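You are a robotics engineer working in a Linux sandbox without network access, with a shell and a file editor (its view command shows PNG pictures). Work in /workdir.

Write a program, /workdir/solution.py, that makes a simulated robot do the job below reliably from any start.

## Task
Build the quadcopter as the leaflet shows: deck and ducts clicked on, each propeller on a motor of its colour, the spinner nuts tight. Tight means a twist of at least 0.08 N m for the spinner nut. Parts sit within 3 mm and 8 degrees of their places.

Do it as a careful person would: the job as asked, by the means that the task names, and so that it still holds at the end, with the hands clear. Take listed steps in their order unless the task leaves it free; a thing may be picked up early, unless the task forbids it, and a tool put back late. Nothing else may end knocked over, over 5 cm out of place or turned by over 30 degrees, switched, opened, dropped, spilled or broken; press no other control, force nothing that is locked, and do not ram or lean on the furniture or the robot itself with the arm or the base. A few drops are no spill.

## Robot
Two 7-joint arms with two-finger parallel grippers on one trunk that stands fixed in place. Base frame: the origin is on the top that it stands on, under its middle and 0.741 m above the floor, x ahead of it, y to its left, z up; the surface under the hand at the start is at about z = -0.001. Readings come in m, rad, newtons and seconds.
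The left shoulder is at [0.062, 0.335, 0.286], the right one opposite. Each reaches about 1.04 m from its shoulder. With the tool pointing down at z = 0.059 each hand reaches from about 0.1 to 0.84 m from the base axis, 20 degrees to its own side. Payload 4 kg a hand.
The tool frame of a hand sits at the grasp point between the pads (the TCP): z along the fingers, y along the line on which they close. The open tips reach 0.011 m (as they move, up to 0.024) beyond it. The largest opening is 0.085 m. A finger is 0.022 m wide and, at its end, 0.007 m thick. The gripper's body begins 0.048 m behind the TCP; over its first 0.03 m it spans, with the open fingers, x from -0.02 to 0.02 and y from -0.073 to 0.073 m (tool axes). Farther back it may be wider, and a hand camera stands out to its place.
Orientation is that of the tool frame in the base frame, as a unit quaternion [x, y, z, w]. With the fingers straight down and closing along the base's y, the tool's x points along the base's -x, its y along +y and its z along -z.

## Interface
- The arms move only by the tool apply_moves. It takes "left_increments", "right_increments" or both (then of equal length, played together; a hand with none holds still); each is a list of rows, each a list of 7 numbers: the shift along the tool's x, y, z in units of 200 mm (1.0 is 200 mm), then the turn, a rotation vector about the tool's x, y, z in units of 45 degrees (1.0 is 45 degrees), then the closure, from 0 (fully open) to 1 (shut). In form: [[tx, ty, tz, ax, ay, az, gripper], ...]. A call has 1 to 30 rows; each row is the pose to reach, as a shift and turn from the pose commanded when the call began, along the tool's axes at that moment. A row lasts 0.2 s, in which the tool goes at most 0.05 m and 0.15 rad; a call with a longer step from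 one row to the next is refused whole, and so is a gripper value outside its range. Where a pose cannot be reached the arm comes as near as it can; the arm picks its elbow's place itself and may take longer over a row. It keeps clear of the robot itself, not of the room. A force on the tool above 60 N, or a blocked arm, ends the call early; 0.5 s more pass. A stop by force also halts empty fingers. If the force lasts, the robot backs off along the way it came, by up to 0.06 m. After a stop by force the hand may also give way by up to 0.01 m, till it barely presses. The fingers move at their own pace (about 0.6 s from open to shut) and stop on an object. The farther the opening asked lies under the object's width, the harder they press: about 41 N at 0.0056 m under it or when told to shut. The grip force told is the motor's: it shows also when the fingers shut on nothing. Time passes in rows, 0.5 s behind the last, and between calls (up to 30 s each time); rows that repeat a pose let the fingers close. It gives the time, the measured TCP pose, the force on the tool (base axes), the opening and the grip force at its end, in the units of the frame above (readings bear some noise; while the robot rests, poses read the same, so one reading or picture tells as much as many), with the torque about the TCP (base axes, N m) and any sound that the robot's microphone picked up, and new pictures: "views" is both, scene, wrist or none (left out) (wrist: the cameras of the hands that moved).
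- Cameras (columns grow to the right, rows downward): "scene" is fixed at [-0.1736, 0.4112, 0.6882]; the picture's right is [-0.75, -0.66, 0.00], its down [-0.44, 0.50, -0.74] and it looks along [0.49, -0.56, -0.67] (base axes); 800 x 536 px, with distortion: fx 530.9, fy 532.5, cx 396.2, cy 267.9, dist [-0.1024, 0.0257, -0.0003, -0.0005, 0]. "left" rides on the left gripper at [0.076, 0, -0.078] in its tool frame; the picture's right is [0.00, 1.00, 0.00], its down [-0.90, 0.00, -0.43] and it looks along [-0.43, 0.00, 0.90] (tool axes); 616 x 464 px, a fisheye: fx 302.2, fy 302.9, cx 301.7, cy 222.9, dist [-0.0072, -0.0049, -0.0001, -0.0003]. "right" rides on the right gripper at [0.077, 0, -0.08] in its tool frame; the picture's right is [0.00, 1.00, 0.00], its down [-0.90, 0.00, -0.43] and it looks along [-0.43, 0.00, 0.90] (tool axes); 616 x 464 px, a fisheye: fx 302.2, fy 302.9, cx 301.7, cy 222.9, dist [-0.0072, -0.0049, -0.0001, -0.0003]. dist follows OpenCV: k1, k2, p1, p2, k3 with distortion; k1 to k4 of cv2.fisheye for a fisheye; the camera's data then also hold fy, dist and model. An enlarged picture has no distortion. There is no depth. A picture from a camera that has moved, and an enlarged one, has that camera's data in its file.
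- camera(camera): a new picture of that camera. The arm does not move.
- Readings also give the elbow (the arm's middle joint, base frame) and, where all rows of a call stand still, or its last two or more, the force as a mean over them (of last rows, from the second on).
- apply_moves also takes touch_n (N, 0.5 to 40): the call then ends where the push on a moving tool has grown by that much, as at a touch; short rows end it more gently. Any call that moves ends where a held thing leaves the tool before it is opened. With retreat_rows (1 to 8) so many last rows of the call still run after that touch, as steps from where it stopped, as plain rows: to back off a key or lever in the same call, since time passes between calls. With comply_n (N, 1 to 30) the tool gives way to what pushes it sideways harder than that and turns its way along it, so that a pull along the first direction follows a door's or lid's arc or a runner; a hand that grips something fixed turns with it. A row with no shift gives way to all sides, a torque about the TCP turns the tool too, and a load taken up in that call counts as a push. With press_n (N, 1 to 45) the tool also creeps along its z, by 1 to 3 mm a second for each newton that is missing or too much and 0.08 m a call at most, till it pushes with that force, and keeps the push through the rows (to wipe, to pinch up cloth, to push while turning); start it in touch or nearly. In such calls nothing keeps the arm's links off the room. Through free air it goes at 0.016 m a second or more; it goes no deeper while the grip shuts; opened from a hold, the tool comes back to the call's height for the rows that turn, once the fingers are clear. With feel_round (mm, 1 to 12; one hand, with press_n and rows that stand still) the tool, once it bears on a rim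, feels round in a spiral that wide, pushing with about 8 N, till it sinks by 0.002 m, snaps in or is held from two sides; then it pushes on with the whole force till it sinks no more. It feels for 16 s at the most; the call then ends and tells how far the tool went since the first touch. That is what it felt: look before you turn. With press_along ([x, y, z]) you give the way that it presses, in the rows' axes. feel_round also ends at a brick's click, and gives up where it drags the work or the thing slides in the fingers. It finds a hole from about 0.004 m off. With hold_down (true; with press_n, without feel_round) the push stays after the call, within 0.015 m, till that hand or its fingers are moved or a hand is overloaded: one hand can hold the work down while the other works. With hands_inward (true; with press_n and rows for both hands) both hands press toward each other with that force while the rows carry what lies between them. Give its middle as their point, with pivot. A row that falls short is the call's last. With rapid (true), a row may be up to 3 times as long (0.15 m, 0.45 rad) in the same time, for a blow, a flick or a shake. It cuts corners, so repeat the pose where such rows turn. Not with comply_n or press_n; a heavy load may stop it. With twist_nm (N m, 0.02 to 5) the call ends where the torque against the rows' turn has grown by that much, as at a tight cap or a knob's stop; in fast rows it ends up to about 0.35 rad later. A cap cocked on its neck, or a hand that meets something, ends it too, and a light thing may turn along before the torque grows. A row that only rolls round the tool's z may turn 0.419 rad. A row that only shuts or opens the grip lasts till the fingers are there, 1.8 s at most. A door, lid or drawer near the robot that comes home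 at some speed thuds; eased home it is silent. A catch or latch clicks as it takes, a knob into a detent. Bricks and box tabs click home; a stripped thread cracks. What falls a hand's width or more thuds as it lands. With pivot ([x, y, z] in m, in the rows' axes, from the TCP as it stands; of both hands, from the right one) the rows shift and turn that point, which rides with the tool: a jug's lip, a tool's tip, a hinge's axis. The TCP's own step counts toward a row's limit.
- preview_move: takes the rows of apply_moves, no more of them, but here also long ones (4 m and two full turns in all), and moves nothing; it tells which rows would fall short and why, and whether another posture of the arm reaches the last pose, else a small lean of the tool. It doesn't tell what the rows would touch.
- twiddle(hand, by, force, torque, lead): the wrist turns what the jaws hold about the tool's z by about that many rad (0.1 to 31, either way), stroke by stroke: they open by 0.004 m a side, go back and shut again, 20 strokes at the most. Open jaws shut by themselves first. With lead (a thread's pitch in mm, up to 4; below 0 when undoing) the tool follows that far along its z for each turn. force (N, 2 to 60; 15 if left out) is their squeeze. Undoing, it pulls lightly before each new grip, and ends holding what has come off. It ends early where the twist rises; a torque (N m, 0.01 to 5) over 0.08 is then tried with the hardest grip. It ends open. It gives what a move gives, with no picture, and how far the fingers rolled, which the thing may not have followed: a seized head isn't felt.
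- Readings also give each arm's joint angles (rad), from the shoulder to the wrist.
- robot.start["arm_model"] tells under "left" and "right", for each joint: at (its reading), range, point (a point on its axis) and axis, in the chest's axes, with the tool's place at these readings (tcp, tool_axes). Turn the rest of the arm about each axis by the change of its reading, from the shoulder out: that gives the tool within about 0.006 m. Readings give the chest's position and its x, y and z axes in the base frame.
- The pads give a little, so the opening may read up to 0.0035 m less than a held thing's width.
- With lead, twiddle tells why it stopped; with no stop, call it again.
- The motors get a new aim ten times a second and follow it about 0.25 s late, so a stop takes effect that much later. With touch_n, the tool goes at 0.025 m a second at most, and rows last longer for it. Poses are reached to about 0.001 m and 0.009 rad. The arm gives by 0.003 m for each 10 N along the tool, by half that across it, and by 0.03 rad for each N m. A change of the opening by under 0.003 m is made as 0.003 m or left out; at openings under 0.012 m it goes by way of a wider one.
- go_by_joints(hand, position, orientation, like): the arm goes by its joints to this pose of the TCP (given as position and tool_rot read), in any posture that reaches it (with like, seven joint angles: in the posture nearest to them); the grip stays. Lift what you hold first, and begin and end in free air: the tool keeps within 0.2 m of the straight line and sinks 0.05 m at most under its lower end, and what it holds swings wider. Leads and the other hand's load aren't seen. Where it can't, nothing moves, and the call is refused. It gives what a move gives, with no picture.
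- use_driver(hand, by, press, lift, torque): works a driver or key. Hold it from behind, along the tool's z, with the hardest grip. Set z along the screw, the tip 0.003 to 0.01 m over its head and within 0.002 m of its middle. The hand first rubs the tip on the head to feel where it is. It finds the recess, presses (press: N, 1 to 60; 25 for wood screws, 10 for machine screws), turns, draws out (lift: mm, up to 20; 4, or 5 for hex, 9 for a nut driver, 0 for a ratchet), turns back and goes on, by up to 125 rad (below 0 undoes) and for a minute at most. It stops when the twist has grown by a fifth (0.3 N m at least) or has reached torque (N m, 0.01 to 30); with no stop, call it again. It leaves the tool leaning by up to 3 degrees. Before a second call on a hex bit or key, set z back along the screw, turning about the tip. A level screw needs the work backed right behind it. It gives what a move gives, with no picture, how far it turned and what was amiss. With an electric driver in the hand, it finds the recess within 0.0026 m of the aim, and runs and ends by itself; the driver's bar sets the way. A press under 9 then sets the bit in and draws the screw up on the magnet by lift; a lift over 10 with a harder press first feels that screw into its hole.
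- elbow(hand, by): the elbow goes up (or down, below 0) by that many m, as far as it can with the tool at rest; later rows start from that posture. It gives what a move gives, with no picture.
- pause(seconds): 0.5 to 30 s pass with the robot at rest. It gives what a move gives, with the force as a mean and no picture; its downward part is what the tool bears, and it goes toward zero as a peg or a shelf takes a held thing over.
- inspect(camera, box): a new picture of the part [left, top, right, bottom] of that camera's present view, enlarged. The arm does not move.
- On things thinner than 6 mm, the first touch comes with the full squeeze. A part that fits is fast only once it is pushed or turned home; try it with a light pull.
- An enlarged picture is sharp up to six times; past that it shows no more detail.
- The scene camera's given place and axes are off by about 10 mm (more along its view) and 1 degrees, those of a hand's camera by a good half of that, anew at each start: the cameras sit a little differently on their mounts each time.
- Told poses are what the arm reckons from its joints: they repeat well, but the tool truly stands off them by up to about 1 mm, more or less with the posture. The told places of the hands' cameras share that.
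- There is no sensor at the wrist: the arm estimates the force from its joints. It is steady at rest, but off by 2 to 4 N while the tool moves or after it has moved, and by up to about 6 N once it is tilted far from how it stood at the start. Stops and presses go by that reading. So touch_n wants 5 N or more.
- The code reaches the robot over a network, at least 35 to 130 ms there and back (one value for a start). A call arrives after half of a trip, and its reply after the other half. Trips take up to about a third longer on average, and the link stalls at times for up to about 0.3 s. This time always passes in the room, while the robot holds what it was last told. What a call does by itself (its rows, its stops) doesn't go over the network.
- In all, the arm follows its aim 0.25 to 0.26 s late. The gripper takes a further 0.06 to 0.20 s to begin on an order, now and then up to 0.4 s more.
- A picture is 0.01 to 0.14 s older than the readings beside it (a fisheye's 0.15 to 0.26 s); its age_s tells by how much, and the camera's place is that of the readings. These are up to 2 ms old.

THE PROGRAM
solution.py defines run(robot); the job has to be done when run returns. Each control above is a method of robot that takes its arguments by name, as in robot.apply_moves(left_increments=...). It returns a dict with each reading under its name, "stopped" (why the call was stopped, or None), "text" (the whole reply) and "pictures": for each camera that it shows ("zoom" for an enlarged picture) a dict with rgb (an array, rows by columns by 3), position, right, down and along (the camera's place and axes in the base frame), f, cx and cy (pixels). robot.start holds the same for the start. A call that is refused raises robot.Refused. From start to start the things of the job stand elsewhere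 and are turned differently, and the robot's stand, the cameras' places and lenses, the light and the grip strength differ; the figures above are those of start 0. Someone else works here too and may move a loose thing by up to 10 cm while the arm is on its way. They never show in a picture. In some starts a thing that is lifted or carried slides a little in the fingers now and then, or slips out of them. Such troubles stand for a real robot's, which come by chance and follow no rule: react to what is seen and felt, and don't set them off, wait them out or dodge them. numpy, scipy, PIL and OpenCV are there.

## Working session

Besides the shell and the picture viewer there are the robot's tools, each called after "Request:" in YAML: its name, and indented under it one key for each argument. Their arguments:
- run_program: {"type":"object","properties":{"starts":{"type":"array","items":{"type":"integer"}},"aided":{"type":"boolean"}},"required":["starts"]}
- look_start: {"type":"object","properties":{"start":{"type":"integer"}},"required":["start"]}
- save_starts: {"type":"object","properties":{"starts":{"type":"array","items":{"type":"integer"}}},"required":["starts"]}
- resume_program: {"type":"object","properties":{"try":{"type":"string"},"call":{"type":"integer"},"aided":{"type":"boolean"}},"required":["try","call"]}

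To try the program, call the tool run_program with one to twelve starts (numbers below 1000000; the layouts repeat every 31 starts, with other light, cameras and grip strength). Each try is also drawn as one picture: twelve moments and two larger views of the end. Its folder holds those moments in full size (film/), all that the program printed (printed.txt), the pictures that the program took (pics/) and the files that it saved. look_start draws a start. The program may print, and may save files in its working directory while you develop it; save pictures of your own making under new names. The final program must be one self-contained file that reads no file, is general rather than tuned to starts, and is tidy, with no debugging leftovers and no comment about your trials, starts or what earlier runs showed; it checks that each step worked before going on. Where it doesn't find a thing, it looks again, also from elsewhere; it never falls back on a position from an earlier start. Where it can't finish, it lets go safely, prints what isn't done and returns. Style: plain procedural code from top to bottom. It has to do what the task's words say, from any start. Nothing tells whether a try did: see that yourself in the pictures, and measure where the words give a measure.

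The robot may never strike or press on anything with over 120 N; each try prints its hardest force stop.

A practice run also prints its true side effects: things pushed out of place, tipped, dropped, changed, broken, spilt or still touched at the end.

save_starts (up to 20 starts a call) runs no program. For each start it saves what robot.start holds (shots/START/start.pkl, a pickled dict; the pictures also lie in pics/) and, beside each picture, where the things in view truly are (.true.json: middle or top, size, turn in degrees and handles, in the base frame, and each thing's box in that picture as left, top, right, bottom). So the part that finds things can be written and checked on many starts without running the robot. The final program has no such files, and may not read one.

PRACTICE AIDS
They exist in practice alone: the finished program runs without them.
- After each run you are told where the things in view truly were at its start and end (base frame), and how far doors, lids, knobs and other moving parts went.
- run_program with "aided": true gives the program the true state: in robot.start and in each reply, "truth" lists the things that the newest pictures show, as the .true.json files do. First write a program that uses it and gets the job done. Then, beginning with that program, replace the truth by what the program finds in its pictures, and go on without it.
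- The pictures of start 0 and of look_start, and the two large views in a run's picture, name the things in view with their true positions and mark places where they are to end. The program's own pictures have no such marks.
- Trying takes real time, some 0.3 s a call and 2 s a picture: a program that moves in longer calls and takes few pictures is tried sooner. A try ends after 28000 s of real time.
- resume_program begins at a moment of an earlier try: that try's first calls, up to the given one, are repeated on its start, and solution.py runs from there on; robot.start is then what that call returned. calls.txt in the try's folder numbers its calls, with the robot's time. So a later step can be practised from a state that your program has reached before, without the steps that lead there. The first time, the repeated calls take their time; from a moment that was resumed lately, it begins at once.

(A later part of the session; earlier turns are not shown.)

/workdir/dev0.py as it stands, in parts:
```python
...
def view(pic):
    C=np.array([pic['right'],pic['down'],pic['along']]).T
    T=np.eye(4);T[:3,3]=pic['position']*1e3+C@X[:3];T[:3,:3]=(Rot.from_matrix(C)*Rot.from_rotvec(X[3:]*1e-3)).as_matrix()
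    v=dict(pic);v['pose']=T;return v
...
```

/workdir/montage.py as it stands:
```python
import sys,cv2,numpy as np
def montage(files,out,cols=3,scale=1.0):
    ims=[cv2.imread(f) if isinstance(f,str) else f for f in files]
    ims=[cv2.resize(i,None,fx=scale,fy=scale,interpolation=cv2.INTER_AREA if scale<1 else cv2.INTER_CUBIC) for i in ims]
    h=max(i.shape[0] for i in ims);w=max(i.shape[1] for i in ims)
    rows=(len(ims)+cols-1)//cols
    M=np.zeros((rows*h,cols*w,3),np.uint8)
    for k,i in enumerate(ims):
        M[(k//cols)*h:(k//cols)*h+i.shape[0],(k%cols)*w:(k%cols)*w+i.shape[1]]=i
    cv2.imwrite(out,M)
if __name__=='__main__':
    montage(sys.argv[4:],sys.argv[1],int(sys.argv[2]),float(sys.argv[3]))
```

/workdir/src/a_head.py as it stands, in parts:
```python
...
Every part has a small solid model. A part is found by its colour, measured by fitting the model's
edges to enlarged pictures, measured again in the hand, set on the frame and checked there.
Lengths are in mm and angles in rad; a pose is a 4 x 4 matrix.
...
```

Request:
run_program:
  starts: [2]
  aided: true

```text
start 2: the program ran to its end; ended at 69 s after 76 calls; force stops 0; side effects: none; picture: runs/006_start2/film.png
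truly, at the start (base frame, m): quadcopter frame middle [0.322, -0.07, 0.016], turned -86.0 degrees; flight board middle [0.189, 0.0, 0.001], turned 155.0 degrees; small camera middle [0.51, -0.112, 0.008], turned 6.0 degrees; flight battery middle [0.058, -0.211, 0.008], turned -111.0 degrees; orange propeller middle [0.296, -0.266, 0.014], turned -88.0 degrees; green propeller middle [0.338, -0.265, 0.014], turned -88.0 degrees; green propeller middle [0.38, -0.263, 0.014], turned -88.0 degrees; orange propeller middle [0.422, -0.262, 0.014], turned -88.0 degrees; battery deck middle [0.308, -0.354, 0.001], turned -85.0 degrees; propeller duct middle [0.332, 0.235, 0.007], turned -10.0 degrees; propeller duct middle [0.324, 0.095, 0.007], turned 112.0 degrees; propeller duct middle [0.564, 0.259, 0.007], turned -100.0 degrees; propeller duct middle [0.448, 0.091, 0.007], turned -102.0 degrees; spinner nut middle [0.474, -0.065, 0.002], turned 28.0 degrees; spinner nut middle [0.487, -0.001, 0.002], turned -19.0 degrees; spinner nut middle [0.421, -0.076, 0.002], turned 12.0 degrees
truly, at the end (base frame, m): quadcopter frame middle [0.322, -0.07, 0.016], turned -86.0 degrees; flight board middle [0.189, 0.0, 0.001], turned 155.0 degrees; small camera middle [0.51, -0.112, 0.008], turned 6.0 degrees; flight battery middle [0.058, -0.211, 0.008], turned -111.0 degrees; orange propeller middle [0.296, -0.266, 0.014], turned -88.0 degrees; green propeller middle [0.338, -0.265, 0.014], turned -88.0 degrees; green propeller middle [0.38, -0.263, 0.014], turned -88.0 degrees; orange propeller middle [0.422, -0.262, 0.014], turned -88.0 degrees; battery deck middle [0.308, -0.354, 0.001], turned -85.0 degrees; propeller duct middle [0.324, 0.095, 0.007], turned 112.0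 degrees; propeller duct middle [0.564, 0.259, 0.007], turned -100.0 degrees; propeller duct middle [0.448, 0.091, 0.007], turned -102.0 degrees; spinner nut middle [0.474, -0.065, 0.002], turned 28.0 degrees; spinner nut middle [0.487, -0.001, 0.002], turned -19.0 degrees; spinner nut middle [0.421, -0.076, 0.002], turned 12.0 degrees; spinner nut middle [0.552, -0.36, 0.002], turned -171.0 degrees
left [-0.07 -0.04 -0.    1.8   0.    1.39  1.64] [-0.05 -0.05  0.02  1.8   0.    1.39  1.64] elbow off [-1. -0.  0.] 15 4.9 [-0.5  0.3  0.3]
right [ 0.63  0.23  0.    1.64  0.14  1.38 -2.23] [ 1.14  0.26  0.67  1.65 -0.    1.38 -2.06] elbow off [-28.  45.  -4.] 12 4.4 [ 0.  -0.1  0.2]
right [ 0.91 -0.15 -0.    2.12  0.42  0.94 -1.12] [ 1.36 -0.16  0.38  2.13  0.52  0.98 -1.22] elbow off [ 26. -11.   0.] 15 5.2 [ 0.6 -2.  -5.1]
right [ 0.5   0.17  0.    1.71 -0.09  1.42 -0.48] [ 1.06  0.17  0.68  1.73 -0.19  1.44 -0.34] elbow off [-22.  32.  -0.] 7 3.8 [-0.4  0.8  5.2]
right [ 0.58  0.2  -0.    1.69  0.22  1.4   0.94] [0.96 0.21 0.47 1.7  0.14 1.38 1.04] elbow off [-18.  27.  -1.] 15 5.3 [ 0.1  0.2 -0.6]
right [ 0.1  -0.04  0.    1.79 -0.    1.39 -0.1 ] [ 0.77 -0.07  0.62  1.81  0.04  1.4  -0.16] elbow off [  2. -17.  -0.] 15 5.2 [-0.7  0.7  0.5]
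left [ 0.62  0.22 -0.    1.63  0.    1.29  0.95] [ 0.39  0.24 -0.28  1.62  0.06  1.3   0.89] elbow off [14. 17. -1.] 7 3.4 [ 1.1 -0.1  0.2]
left [ 1.02 -0.05 -0.    2.03  0.45  0.97 -1.24] [ 0.72 -0.04 -0.29  2.02  0.44  0.97 -1.23] elbow off [-4. -3. -0.] 15 5.2 [-0.6  0.1  0.5]
left [ 0.61  0.23  0.    1.63 -0.1   1.42 -0.59] [ 0.48  0.24 -0.17  1.63 -0.07  1.42 -0.63] elbow off [ 7. 11. -0.] 6 3.5 [ 0.5 -0.3  0.5]
0.25 0.0644 0.0 45.7
0.5 0.0424 0.0 47.0
0.65 0.0304 0.0 48.2
0.8 0.0172 0.1 49.5
1.0 0.0 26.7 51.0
0.7 0.026 0.0 52.2
0 0.0852 0.0 53.9
right [ 0.42  0.16  0.    2.06 -0.    0.92 -0.42] [ 0.94  0.17  0.61  2.08 -0.13  0.92 -0.26] elbow off [-15.  34.  -1.] 5 3.1 [-0.2 -0.4  0.1]
left [-0.3   0.53  0.    2.25 -1.23  1.51 -0.34] [-0.23  0.53  0.09  2.26 -1.24  1.55 -0.32] elbow off [  5. -13.   0.] 18 5.4 [-0.9  0.3 -0.4]
right [ 0.42  0.16 -0.    2.06 -0.    0.92  1.15] [ 0.7   0.16  0.33  2.07 -0.06  0.92  1.23] elbow off [-7. 18.  0.] 15 5.1 [-0.4  0.6 -0.7]
```

```bash
cd /workdir; python3 - <<'E'
import pickle,cv2
from montage import montage
d=pickle.load(open('runs/006_start2/data.pkl','rb'))['data']
print([(i,x['name']) for i,x in enumerate(d)])
print({(t['name'],tuple(t['centre']),tuple(t['size']),t['yaw']) for x in d for t in x['truth'] if not any(w in t['name'] for w in('propeller','flight','deck','small','frame'))})
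montage([d[i]['pic']['rgb'][:,:,::-1] for i in (0,3,6,9,12,18)],'tmp/m.png',3,0.9)
montage([d[i]['pic']['rgb'][:,:,::-1] for i in (24,28,34,36,38,40)],'tmp/m2.png',3,0.9)
E
```

```text
[(0, 'survey'), (1, 'surveyz'), (2, 'surveyz'), (3, 'survey'), (4, 'surveyz'), (5, 'surveyz'), (6, 'survey'), (7, 'surveyz'), (8, 'surveyz'), (9, 'survey'), (10, 'surveyz'), (11, 'surveyz'), (12, 'survey'), (13, 'surveyz'), (14, 'surveyz'), (15, 'survey'), (16, 'surveyz'), (17, 'surveyz'), (18, 'survey'), (19, 'surveyz'), (20, 'surveyz'), (21, 'fingers'), (22, 'fingersz'), (23, 'fingers'), (24, 'fingersz'), (25, 'fingers'), (26, 'fingersz'), (27, 'fingers'), (28, 'fingersz'), (29, 'fingers'), (30, 'fingersz'), (31, 'fingers'), (32, 'fingersz'), (33, 'fingers'), (34, 'fingersz'), (35, 'side'), (36, 'sidez'), (37, 'side'), (38, 'sidez'), (39, 'side'), (40, 'sidez')]
{('spinner nut', (0.421, -0.076, 0.002), (0.016, 0.016, 0.021), 12.0), ('spinner nut', (0.474, -0.065, 0.002), (0.016, 0.016, 0.021), 28.0), ('spinner nut', (0.487, -0.001, 0.002), (0.016, 0.016, 0.021), -19.0), ('spinner nut', (0.552, -0.36, 0.002), (0.016, 0.016, 0.021), -171.0)}
```

View /workdir/tmp/m.png

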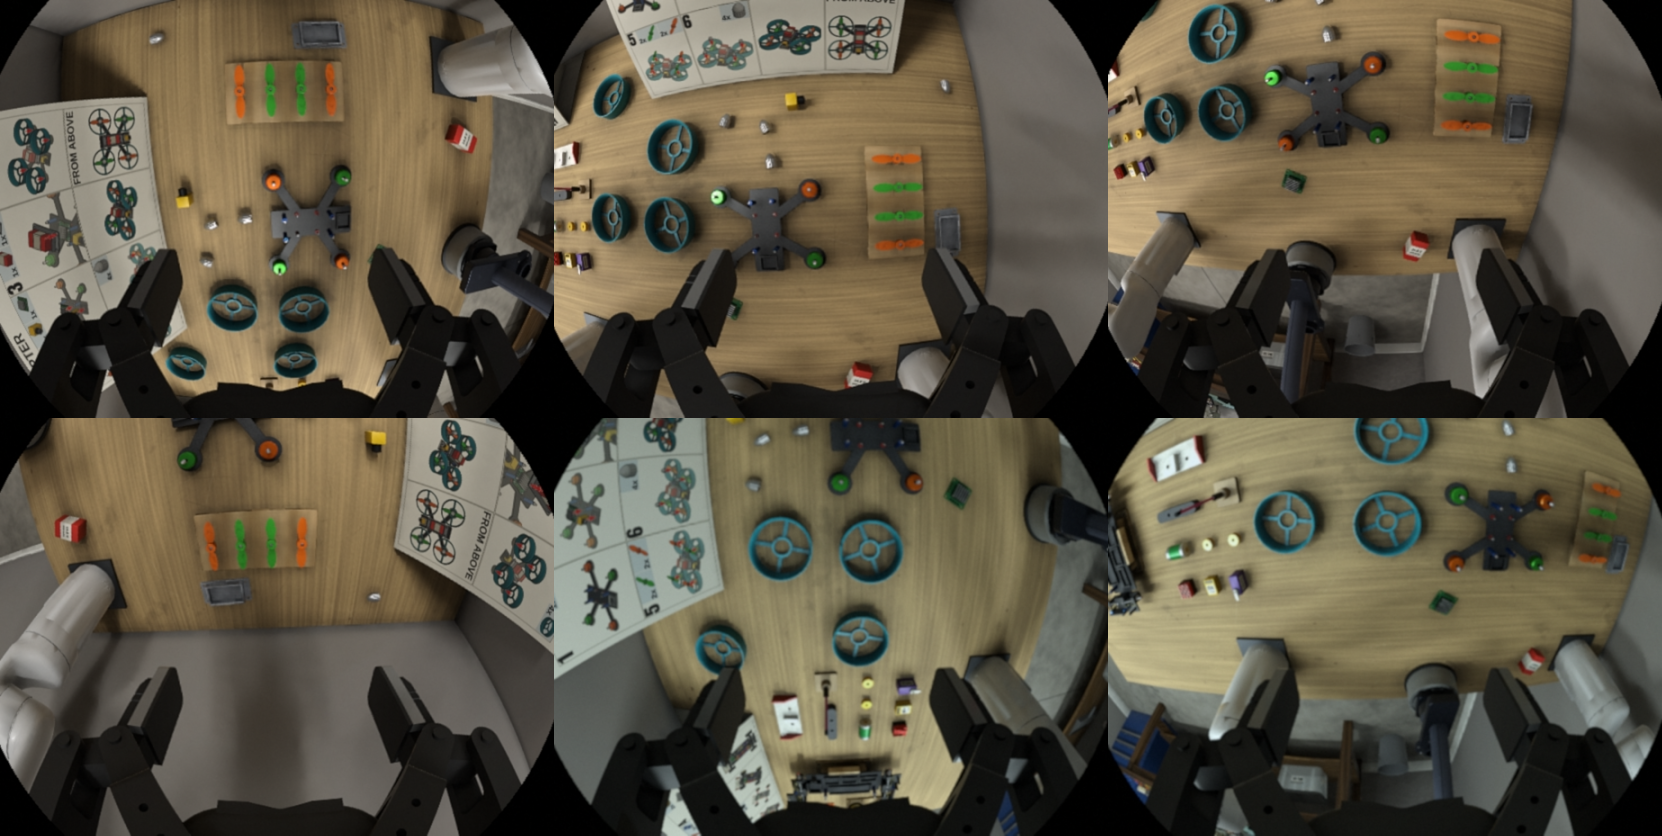

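View /workdir/tmp/m2.png

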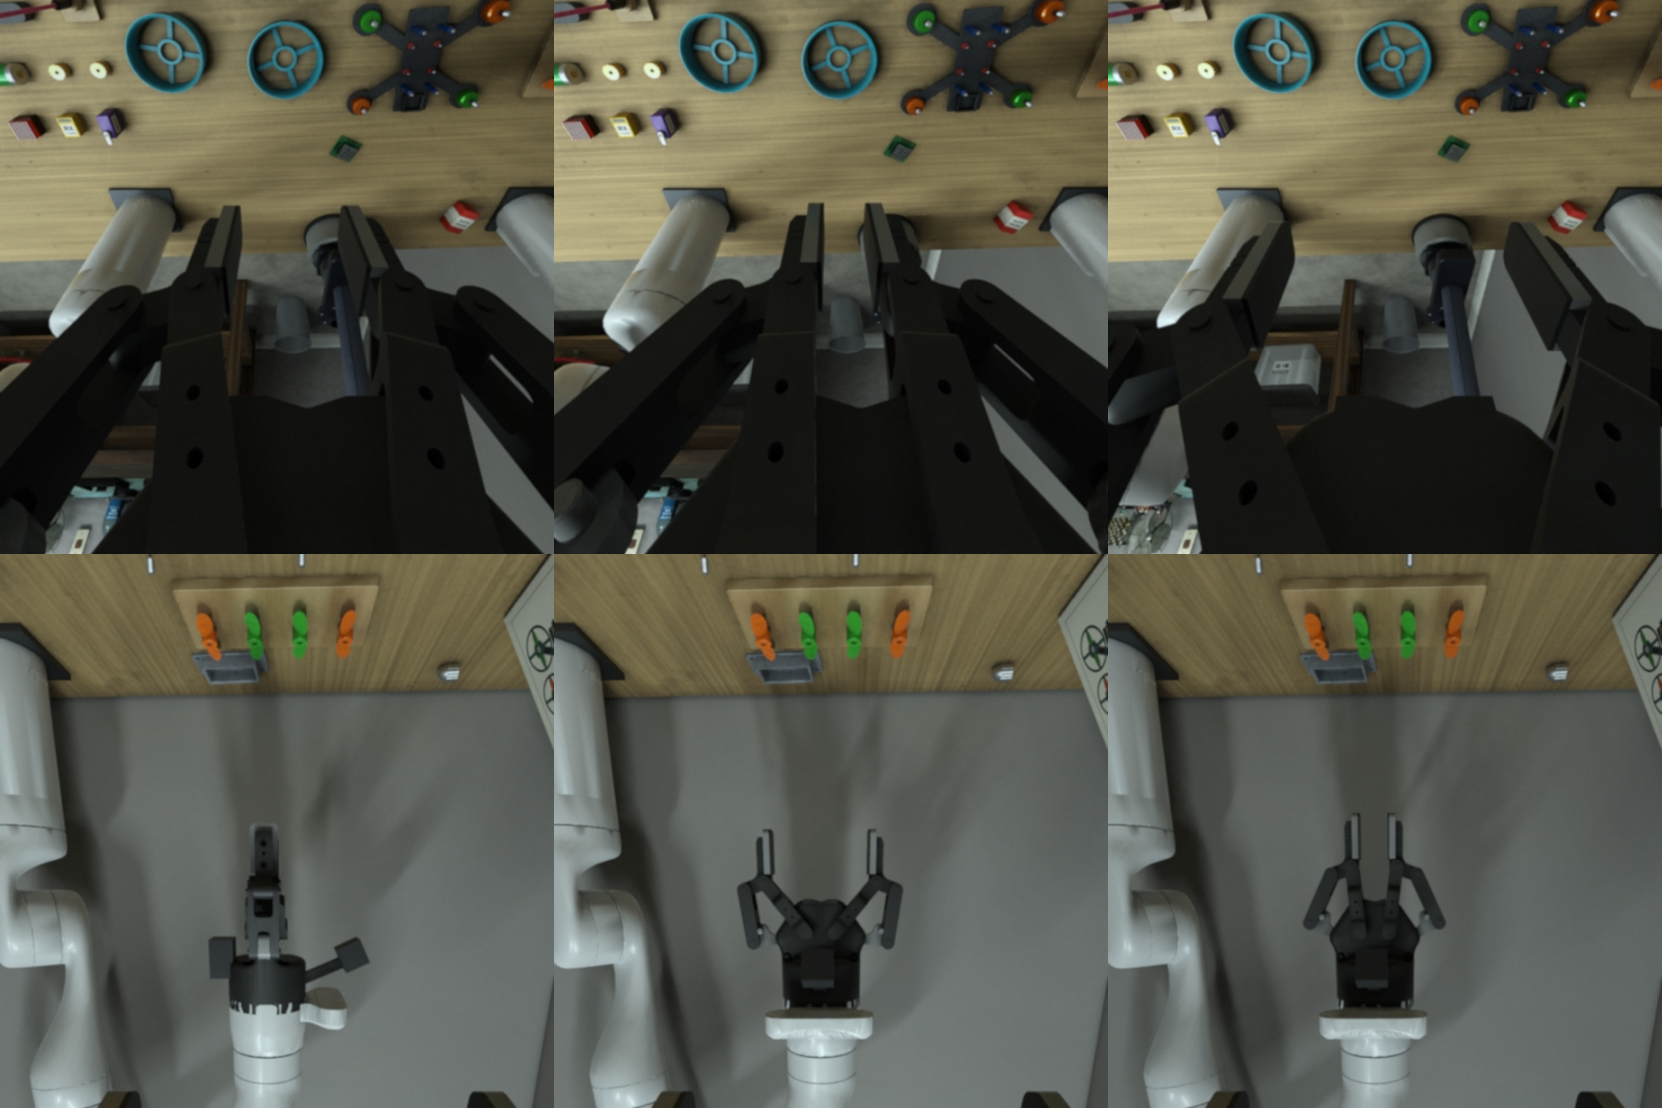

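Request:
save_starts:
  starts: [12,13,14,15,16,17,18,19,20]

```text
shots/12: start.pkl, pics/000_scene.true.json, pics/000_right.true.json, pics/000_left.true.json
shots/13: start.pkl, pics/000_scene.true.json, pics/000_right.true.json, pics/000_left.true.json
shots/14: start.pkl, pics/000_scene.true.json, pics/000_right.true.json, pics/000_left.true.json
shots/15: start.pkl, pics/000_scene.true.json, pics/000_right.true.json, pics/000_left.true.json
shots/16: start.pkl, pics/000_scene.true.json, pics/000_right.true.json, pics/000_left.true.json
shots/17: start.pkl, pics/000_scene.true.json, pics/000_right.true.json, pics/000_left.true.json
shots/18: start.pkl, pics/000_scene.true.json, pics/000_right.true.json, pics/000_left.true.json
shots/19: start.pkl, pics/000_scene.true.json, pics/000_right.true.json, pics/000_left.true.json
shots/20: start.pkl, pics/000_scene.true.json, pics/000_right.true.json, pics/000_left.true.json
```

```bash
cd /workdir; python3 - <<'E'
import pickle,cv2,numpy as np,json
from scipy.spatial.transform import Rotation as Rot
from montage import montage
np.set_printoptions(suppress=True,precision=1)
d=pickle.load(open('runs/006_start2/data.pkl','rb'))['data']
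ims=[]
for i,ax in((36,0),(38,1),(40,1)):
    v=d[i]['pic'];r=d[i]['r'];R=Rot.from_quat(r['right_tool_rot']).as_matrix();p=np.array(r['right_position'])
    a,b=np.meshgrid(np.arange(-120,120,.5),np.arange(-260,40,.5))
    P=p+(a[...,None]*R[:,ax]+b[...,None]*R[:,2])/1e3-v['position']
    L=P@np.array([v['right'],v['down'],v['along']]).T;u=(L[...,:2]/L[...,2:]*v['f']+[v['cx'],v['cy']]).astype(np.float32)
    im=cv2.remap(v['rgb'][:,:,::-1],u,None,cv2.INTER_CUBIC);im=(255*(im/255.)**.6).astype(np.uint8)
    for k in range(-120,120,20): cv2.line(im,(2*(k+120),0),(2*(k+120),600),(0,255,255) if k else (0,0,255),1);cv2.putText(im,str(k),(2*(k+120),595),0,.35,(255,0,0))
    for k in range(-260,40,20): cv2.line(im,(0,2*(k+260)),(480,2*(k+260)),(0,255,255) if k else (0,0,255),1);cv2.putText(im,str(k),(0,2*(k+260)),0,.35,(255,0,0))
    ims.append(im)
montage(ims,'tmp/m2.png',3)
ims=[]
for s in range(21):
    st=pickle.load(open(f'shots/{s}/start.pkl','rb'))
    a,b=np.meshgrid(np.arange(500,-850,-4.),np.arange(900,-150,-4.))
    P=np.stack([b,a,0*a-5],-1)/1e3;acc=np.zeros(a.shape+(3,),np.uint8);wood=np.zeros(a.shape,bool)
    seen={}
    for c in('scene','left','right'):
        v=st['pictures'][c];L=(P-v['position'])@np.array([v['right'],v['down'],v['along']]).T
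        r=np.hypot(L[...,0],L[...,1]);th=np.arctan2(r,L[...,2])
        k=th/r if c!='scene' else (1+v['dist'][0]*np.tan(th)**2+v['dist'][1]*np.tan(th)**4)/L[...,2]
        u=(L[...,:2]*k[...,None]*v['f']+[v['cx'],v['cy']]).astype(np.float32)
        im=cv2.remap(v['rgb'][:,:,::-1],u,None,cv2.INTER_LINEAR);h=cv2.cvtColor(im,cv2.COLOR_BGR2HSV);w=(h[...,1]>70)&(h[...,2]>60)
        t=(w&~wood)|(~wood&(h[...,2]>acc.max(2)));acc[t]=im[t];wood|=w
        for t in json.load(open(f'/workdir/shots/{s}/pics/000_{c}.true.json'))['things']: seen[(t['name'],tuple(t['centre']))]=t
    px=lambda x,y:(int((500-y*1e3)/4),int((900-x*1e3)/4))
    o=[]
    for (n,c),t in seen.items():
        cv2.circle(acc,px(*c[:2]),3,(255,0,255),-1)
        r=np.hypot(c[0]-.06,c[1]+.33);l=np.hypot(c[0]-.06,c[1]-.33)
        if s>11 and(n in('leaflet','quadcopter frame') or not(.26<r<.7 or .26<l<.7) or np.hypot(*c[:2])<.17 or (n=='spinner nut' and t['tilt']!=90)): o.append(f"{n[-7:]} {c[0]},{c[1]} {t['yaw']:.0f}")
    if o:print(s,st['right_position'],'|'.join(o))
    cv2.circle(acc,px(.06,-.33),61,(0,0,255));cv2.circle(acc,px(.06,-.33),12,(0,0,255),-1);cv2.circle(acc,px(.06,.33),182,(255,0,0));cv2.putText(acc,str(s),(5,25),0,.8,(0,255,0),2)
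    ims.append(acc)
montage(ims,'tmp/m.png',6)
E
```

```text
12 [0.4247, -0.4677, 0.314] r frame 0.397,-0.224 -98|opeller 0.181,-0.403 -101|opeller 0.222,-0.411 -101|opeller 0.263,-0.42 -101|ner nut 0.286,-0.336 176
13 [0.4893, -0.2353, 0.2387] r frame 0.411,-0.056 -81|er duct 0.128,-0.002 93
14 [0.3864, -0.2483, 0.3373] r frame 0.396,-0.001 -93
15 [0.3674, -0.2762, 0.3143] r frame 0.376,0.016 -92|er duct 0.155,-0.047 -167
16 [0.3076, -0.4482, 0.2441] r frame 0.238,-0.206 166| camera 0.115,-0.494 87|ner nut 0.208,-0.413 50
17 [0.4568, -0.5898, 0.2881] r frame 0.338,-0.394 -104| camera 0.194,-0.451 96|er duct 0.159,-0.06 -99|ner nut 0.192,-0.358 -65
18 [0.344, -0.3053, 0.2439] r frame 0.41,-0.084 27
19 [0.3941, -0.374, 0.2874] r frame 0.303,-0.188 14|ry deck 0.283,-0.368 -89
20 [0.3853, -0.3832, 0.2887] r frame 0.334,-0.188 173| camera 0.245,-0.429 -76|opeller 0.306,-0.339 -98|er duct 0.133,-0.066 68
```

View /workdir/tmp/m.png

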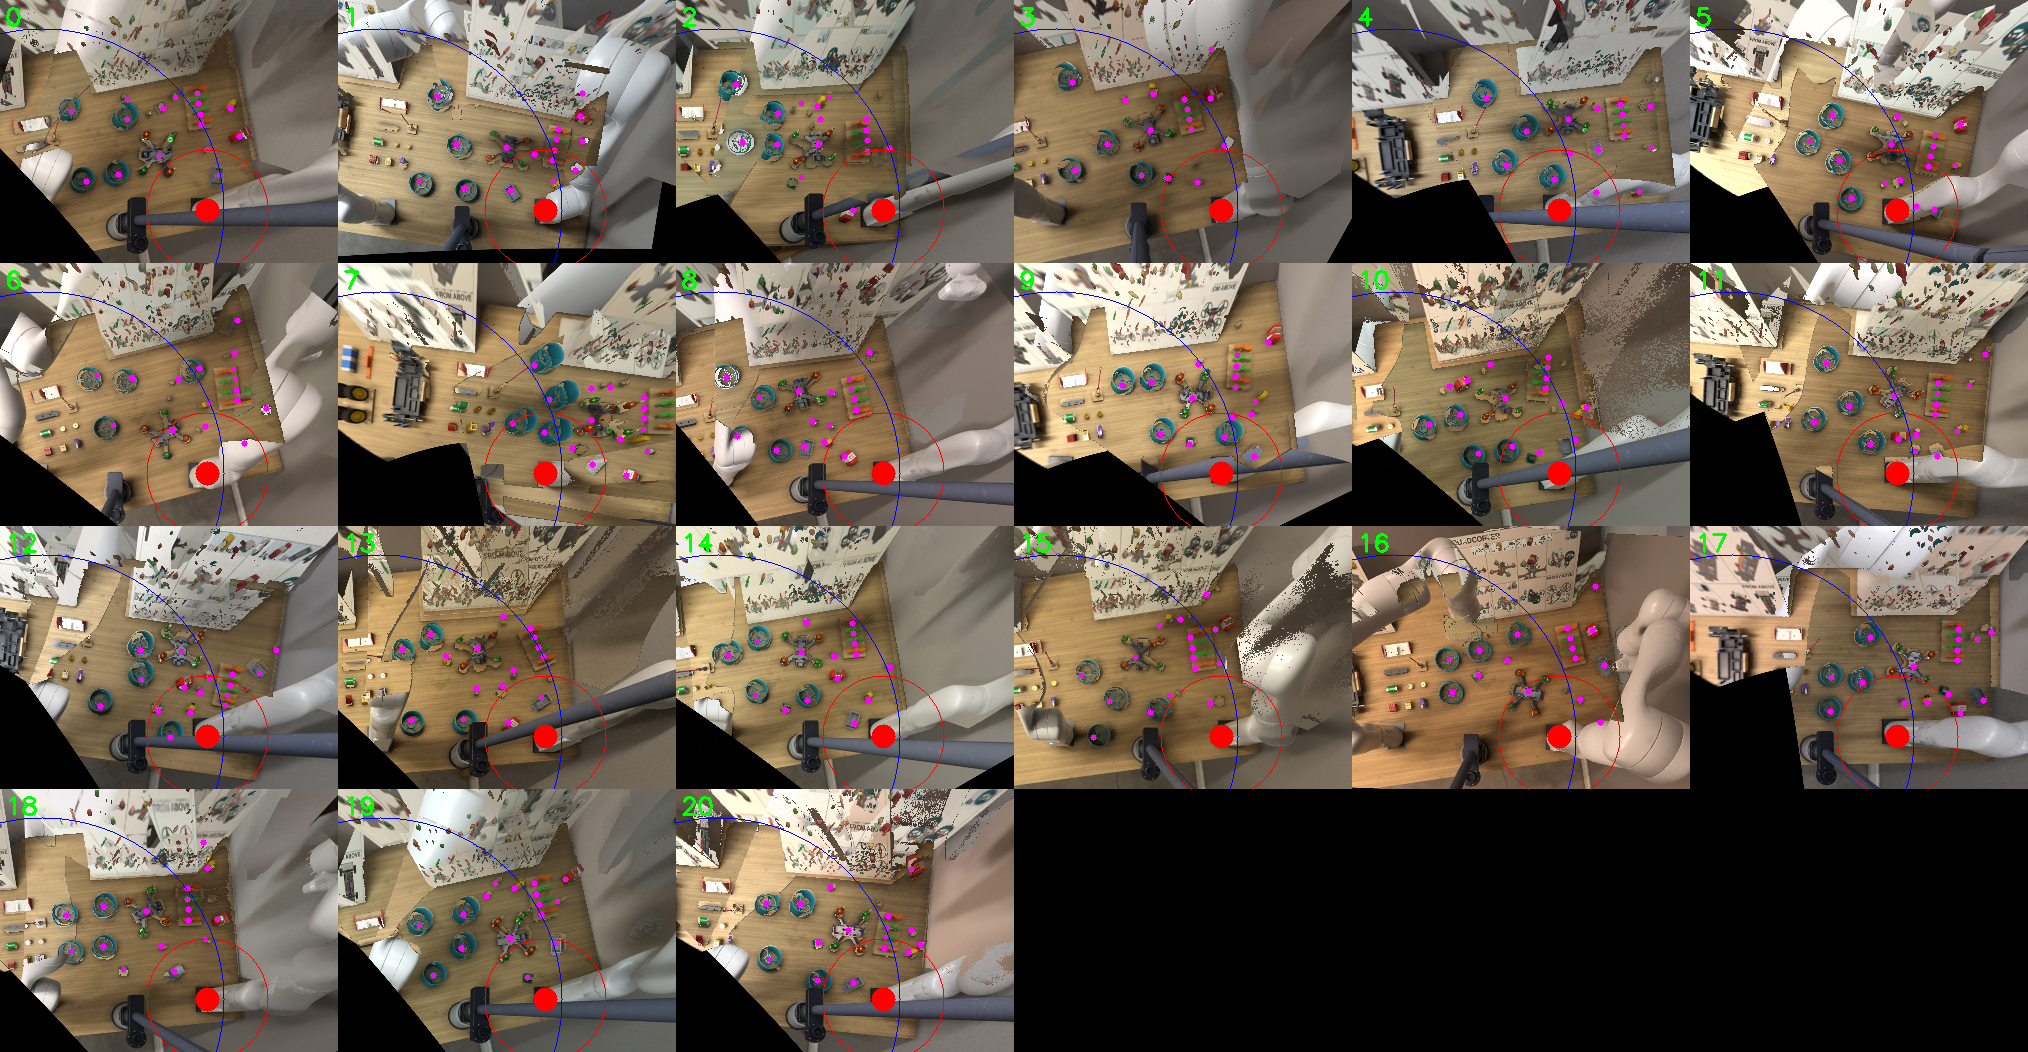

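View /workdir/tmp/m2.png

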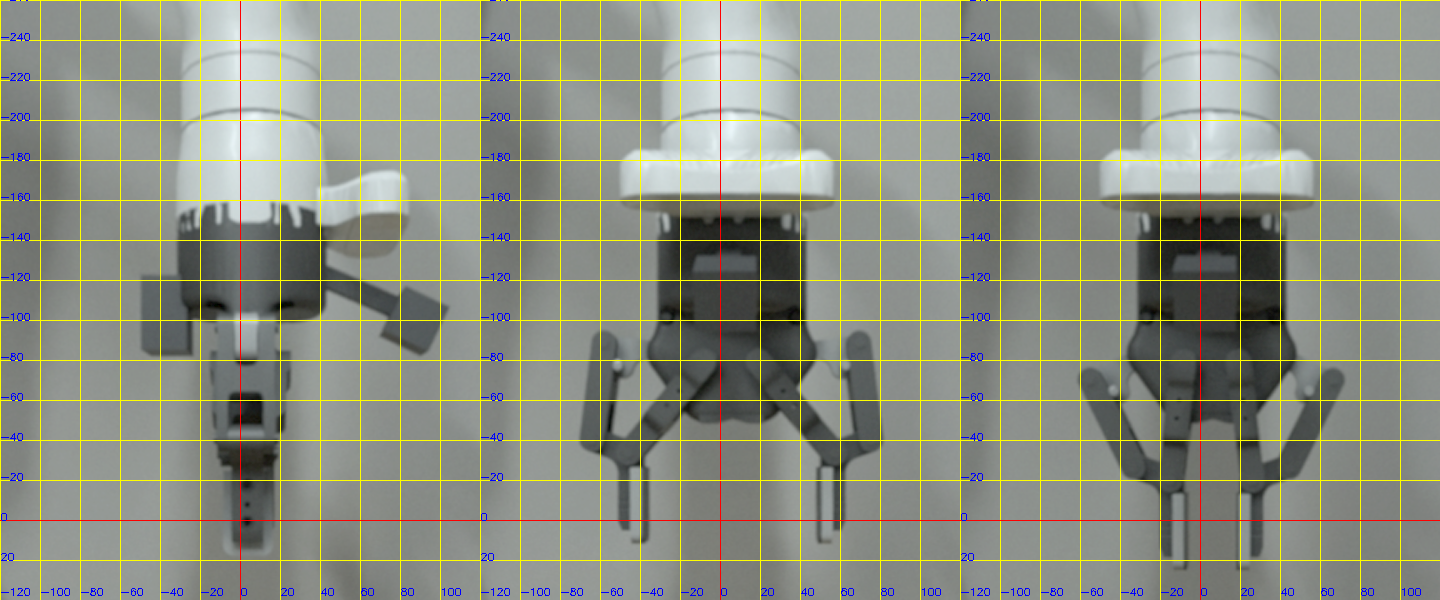

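```bash
cd /workdir
python3 - <<'E'
import pickle,cv2,numpy as np,json
np.set_printoptions(suppress=True,precision=2,linewidth=170)
def proj(v,P):
    L=(P-v['position'])@np.array([v['right'],v['down'],v['along']]).T
    r=np.hypot(L[...,0],L[...,1]);th=np.arctan2(r,L[...,2]);return L[...,:2]*(th/r)[...,None]*v['f']+[v['cx'],v['cy']]
im=np.zeros((800,900,3),np.uint8);W=[]
for s in range(21):
    st=pickle.load(open(f'shots/{s}/start.pkl','rb'))
    for c in('left','right'):
        v=st['pictures'][c];rgb=cv2.GaussianBlur(v['rgb'],(0,0),0.7).astype(np.float32)[:290]
        l=np.log(rgb+4);ch=np.stack([l[...,0]-l[...,1],l[...,2]-l[...,1]],-1);ok=rgb.max(2)>45
        w=np.array([.2,-.42])
        for r in(.25,.15,.1,.1):
            m=ok&(np.linalg.norm(ch-w,axis=2)<r);w=np.median(ch[m],0)
        n=w-[.19,-.38]
        for r in(.15,.1,.1):
            m2=ok&(np.linalg.norm(ch-n,axis=2)<r);n=np.median(ch[m2],0)
        W.append(np.r_[w,w-n,np.median(rgb[m][:,1]),m.mean()])
        for t in json.load(open(f'shots/{s}/pics/000_{c}.true.json'))['things']:
            a,b,cc,d=t['box'];sl=np.s_[max(b,0):d,max(a,0):cc]
            q=(ch[sl]-w+[.19,-.38])[ok[sl]];col=rgb[sl][ok[sl]]
            u=np.clip((q*200+[400,500]).astype(int),0,[899,799]);im[u[:,1],u[:,0]]=np.clip(col[:,::-1]*1.5,0,255)
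W=np.array(W);print(W.mean(0),W.std(0),W.min(0),W.max(0),sep='\n')
for k in np.arange(-2.5,2.6,.5):
    cv2.line(im,(int(400+200*k),0),(int(400+200*k),800),(70,70,70));cv2.line(im,(0,int(500+200*k)),(900,int(500+200*k)),(70,70,70));cv2.putText(im,str(k),(int(400+200*k),795),0,.4,(255,255,255));cv2.putText(im,str(k),(0,int(500+200*k)),0,.4,(255,255,255))
cv2.imwrite('tmp/m.png',im)
def ray(v,u,w):
    x=np.array([(u-v['cx'])/v['f'],(w-v['cy'])/v.get('fy',v['f'])])
    if v.get('model')=='fisheye': x=cv2.fisheye.undistortPoints(x[None,None],np.eye(3),np.array(v['dist']))[0,0]
    elif 'dist' in v: x=cv2.undistortPoints(x[None,None],np.eye(3),np.array(v['dist']))[0,0]
    r=np.r_[x,1]@np.array([v['right'],v['down'],v['along']]);return v['position']*1e3,r/np.linalg.norm(r)
def tri(*o):
    M=np.zeros((3,3));b=np.zeros(3)
    for a in o:
        c,r=ray(*a);Q=np.eye(3)-np.outer(r,r);M+=Q;b+=Q@c
    return np.linalg.solve(M,b)
def plane(a,ax,val):
    c,r=ray(*a);return c+r*(val-c[ax])/r[ax]
S={s:pickle.load(open(f'shots/{s}/start.pkl','rb'))['pictures'] for s in range(12)}
v=S[0]['scene']
for n,u in dict(pole0=(497,392),pole1=(640,205),pole2=(790,5),barfront=(447,368),barback=(575,440),basetop=(486,428)).items(): print(n,plane((v,*u),1,0))
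print('base r',plane((v,451,428),2,40),plane((v,522,440),2,40))
v=S[5]['scene']
for n,u in dict(knee=(645,285),top=(700,130),headfront=(595,150)).items(): print(n,plane((v,*u),1,0))
v=S[1]['scene'];print('leaflet bottom',plane((v,577,230),2,-10),plane((v,400,203),2,-10),'top',plane((v,350,25),2,255),plane((v,620,73),2,255))
print('plate',plane((v,504,406),2,0),plane((v,505,472),2,0),plane((v,159,408),2,0))
v=S[4]['scene'];b=plane((v,(1232-1120)/.7,321/.7),2,5);print('antenna',b,plane((v,(1218-1120)/.7,279/.7),0,b[0]))
E
```

```text
Traceback (most recent call last):
  File "<stdin>", line 20, in <module>
KeyError: 'box'
```

View /workdir/tmp/m.png

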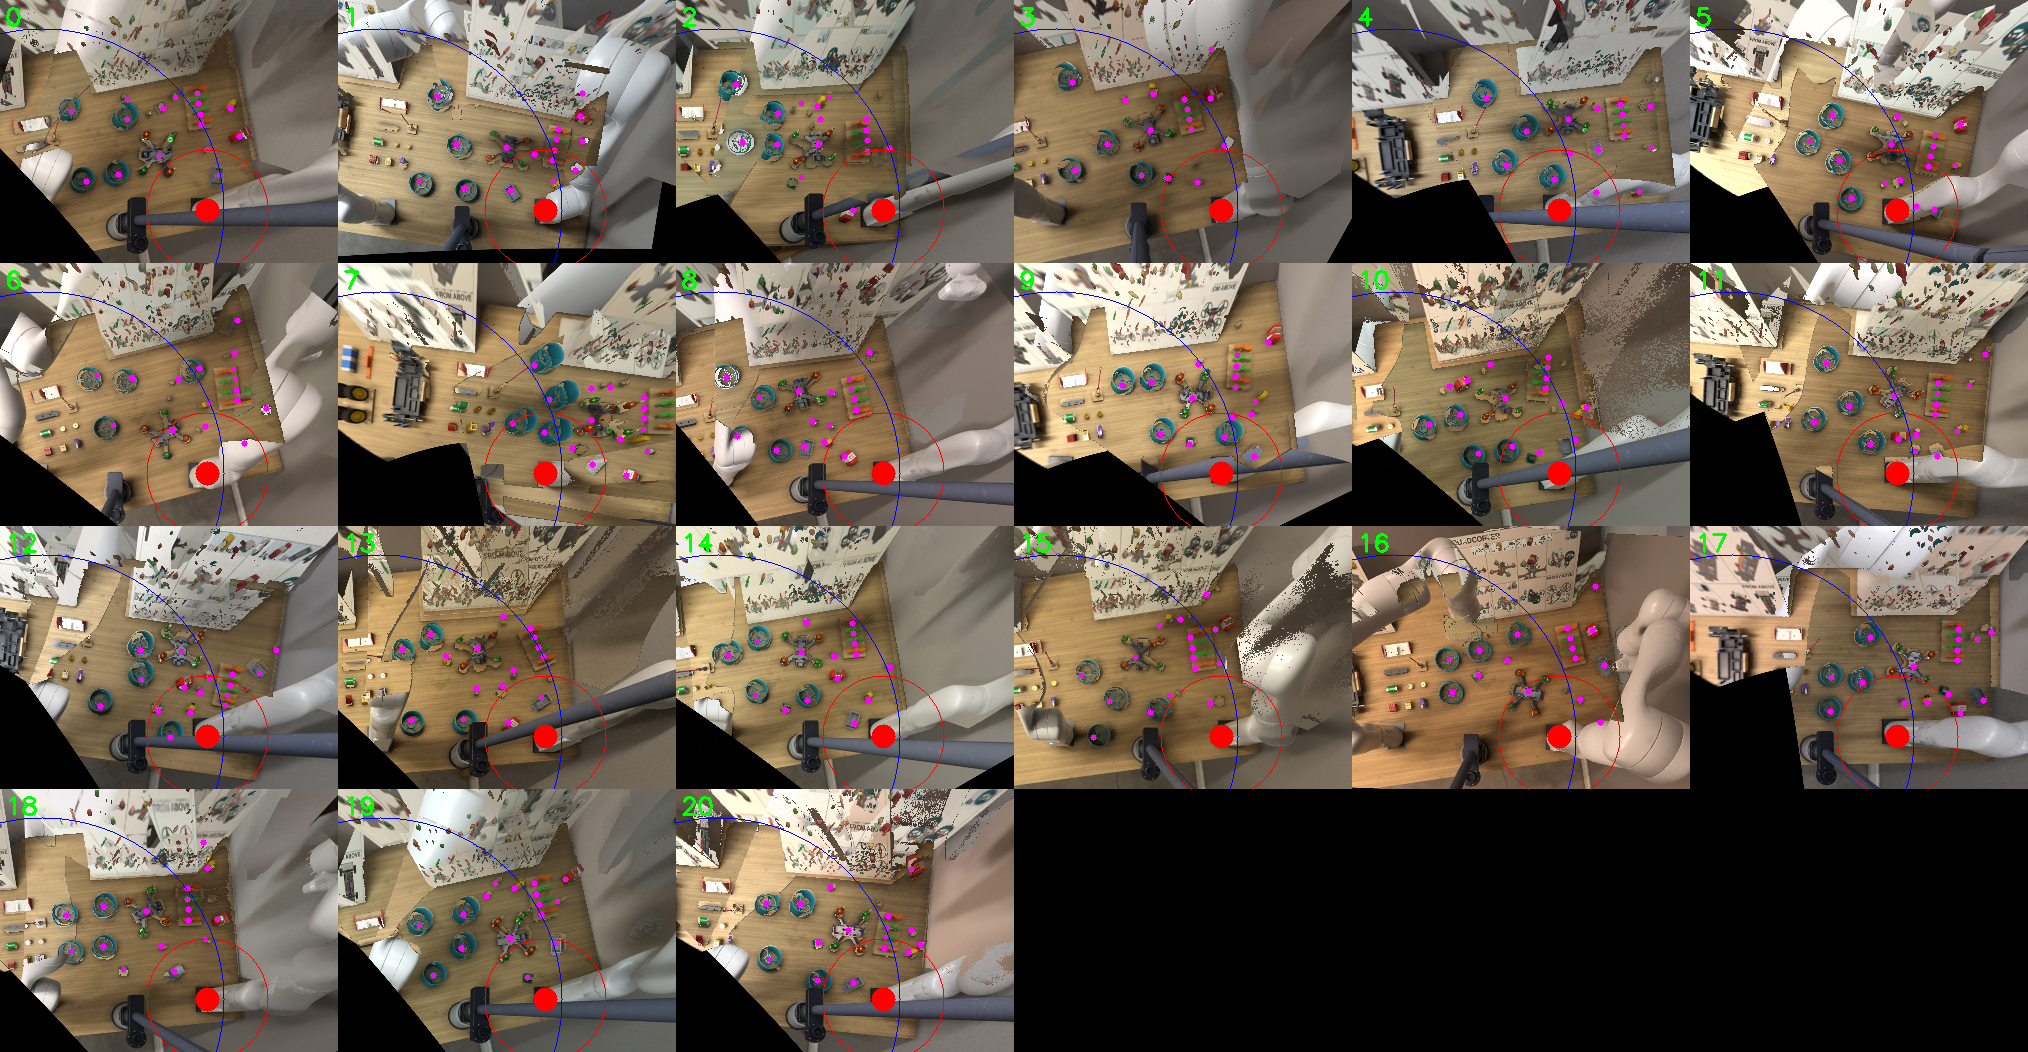

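```bash
cd /workdir; rm tmp/m.png; cat > tmp/col.py <<'E'
import pickle,cv2,numpy as np,json
np.set_printoptions(suppress=True,precision=2,linewidth=170)
im=np.zeros((800,900,3),np.uint8);W=[]
for s in range(21):
    st=pickle.load(open(f'shots/{s}/start.pkl','rb'))
    for c in('left','right'):
        v=st['pictures'][c];rgb=cv2.GaussianBlur(v['rgb'],(0,0),0.7).astype(np.float32)[:290]
        l=np.log(rgb+4);ch=np.stack([l[...,0]-l[...,1],l[...,2]-l[...,1]],-1);ok=rgb.max(2)>45
        w=np.array([.2,-.42])
        for r in(.25,.15,.1,.1):
            m=ok&(np.linalg.norm(ch-w,axis=2)<r);w=np.median(ch[m],0)
        n=w-[.19,-.38]
        for r in(.15,.1,.1):
            m2=ok&(np.linalg.norm(ch-n,axis=2)<r);n=np.median(ch[m2],0)
        W.append(np.r_[w,w-n,np.median(rgb[m][:,1]),m.mean()])
        for t in json.load(open(f'shots/{s}/pics/000_{c}.true.json'))['things']:
            if 'box' not in t: continue
            a,b,cc,d=t['box'];sl=np.s_[max(b,0):d,max(a,0):cc]
            q=(ch[sl]-w+[.19,-.38])[ok[sl]];col=rgb[sl][ok[sl]]
            u=np.clip((q*200+[400,500]).astype(int),0,[899,799]);im[u[:,1],u[:,0]]=np.clip(col[:,::-1]*1.5,0,255)
W=np.array(W);print(np.nanmean(W,0),np.nanstd(W,0),np.nanmin(W,0),np.nanmax(W,0),sep='\n')
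for k in np.arange(-2.5,2.6,.5):
    cv2.line(im,(int(400+200*k),0),(int(400+200*k),800),(70,70,70));cv2.line(im,(0,int(500+200*k)),(900,int(500+200*k)),(70,70,70));cv2.putText(im,str(k),(int(400+200*k),795),0,.4,(255,255,255));cv2.putText(im,str(k),(0,int(500+200*k)),0,.4,(255,255,255))
cv2.imwrite('tmp/m.png',im)
def ray(v,u,w):
    x=np.array([(u-v['cx'])/v['f'],(w-v['cy'])/v.get('fy',v['f'])])
    if 'dist' in v: x=cv2.undistortPoints(x[None,None],np.eye(3),np.array(v['dist']))[0,0]
    r=np.r_[x,1]@np.array([v['right'],v['down'],v['along']]);return v['position']*1e3,r/np.linalg.norm(r)
def plane(a,ax,val):
    c,r=ray(*a);return c+r*(val-c[ax])/r[ax]
S={s:pickle.load(open(f'shots/{s}/start.pkl','rb'))['pictures'] for s in range(12)}
v=S[0]['scene']
for n,u in dict(pole0=(497,392),pole1=(640,205),pole2=(790,5),barfront=(447,368),barback=(575,440),basetop=(486,428)).items(): print(n,plane((v,*u),1,0))
print('base r',plane((v,451,428),2,40),plane((v,522,440),2,40))
v=S[5]['scene']
for n,u in dict(knee=(645,285),top=(700,130),headfront=(595,150)).items(): print(n,plane((v,*u),1,0))
v=S[1]['scene'];print('leaflet bottom',plane((v,577,230),2,-10),plane((v,400,203),2,-10),'top',plane((v,350,25),2,255),plane((v,620,73),2,255))
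print('plate',plane((v,504,406),2,0),plane((v,505,472),2,0),plane((v,159,408),2,0))
v=S[4]['scene'];b=plane((v,(1232-1120)/.7,321/.7),2,5);print('antenna',b,plane((v,(1218-1120)/.7,279/.7),0,b[0]))
E
python3 tmp/col.py
```

```text
[  0.18  -0.36   0.13  -0.26 125.71   0.52]
[ 0.04  0.06  0.01  0.02 25.82  0.09]
[ 0.07 -0.54  0.11 -0.3  82.    0.32]
[  0.28  -0.25   0.15  -0.22 181.     0.7 ]
pole0 [ 0.78  0.   75.89]
pole1 [-90.7   0.  431.8]
pole2 [-137.33    0.    605.03]
barfront [85.87  0.   57.01]
barback [-118.35    0.     80.7 ]
basetop [  5.07   0.   -21.86]
base r [26.3  67.31 40.  ] [-58.56  19.37  40.  ]
knee [-167.16   -0.    712.1 ]
top [-158.41   -0.    870.7 ]
headfront [-94.82   0.   822.98]
leaflet bottom [ 418.48 -429.21  -10.  ] [ 463.14 -113.05  -10.  ] top [634.75 -31.83 255.  ] [ 559.36 -437.99  255.  ]
plate [ 105.16 -287.4     0.  ] [   2.6  -286.51    0.  ] [ 86.9  268.53   0.  ]
antenna [367.79  22.43   5.  ] [367.79  15.75 126.89]
```

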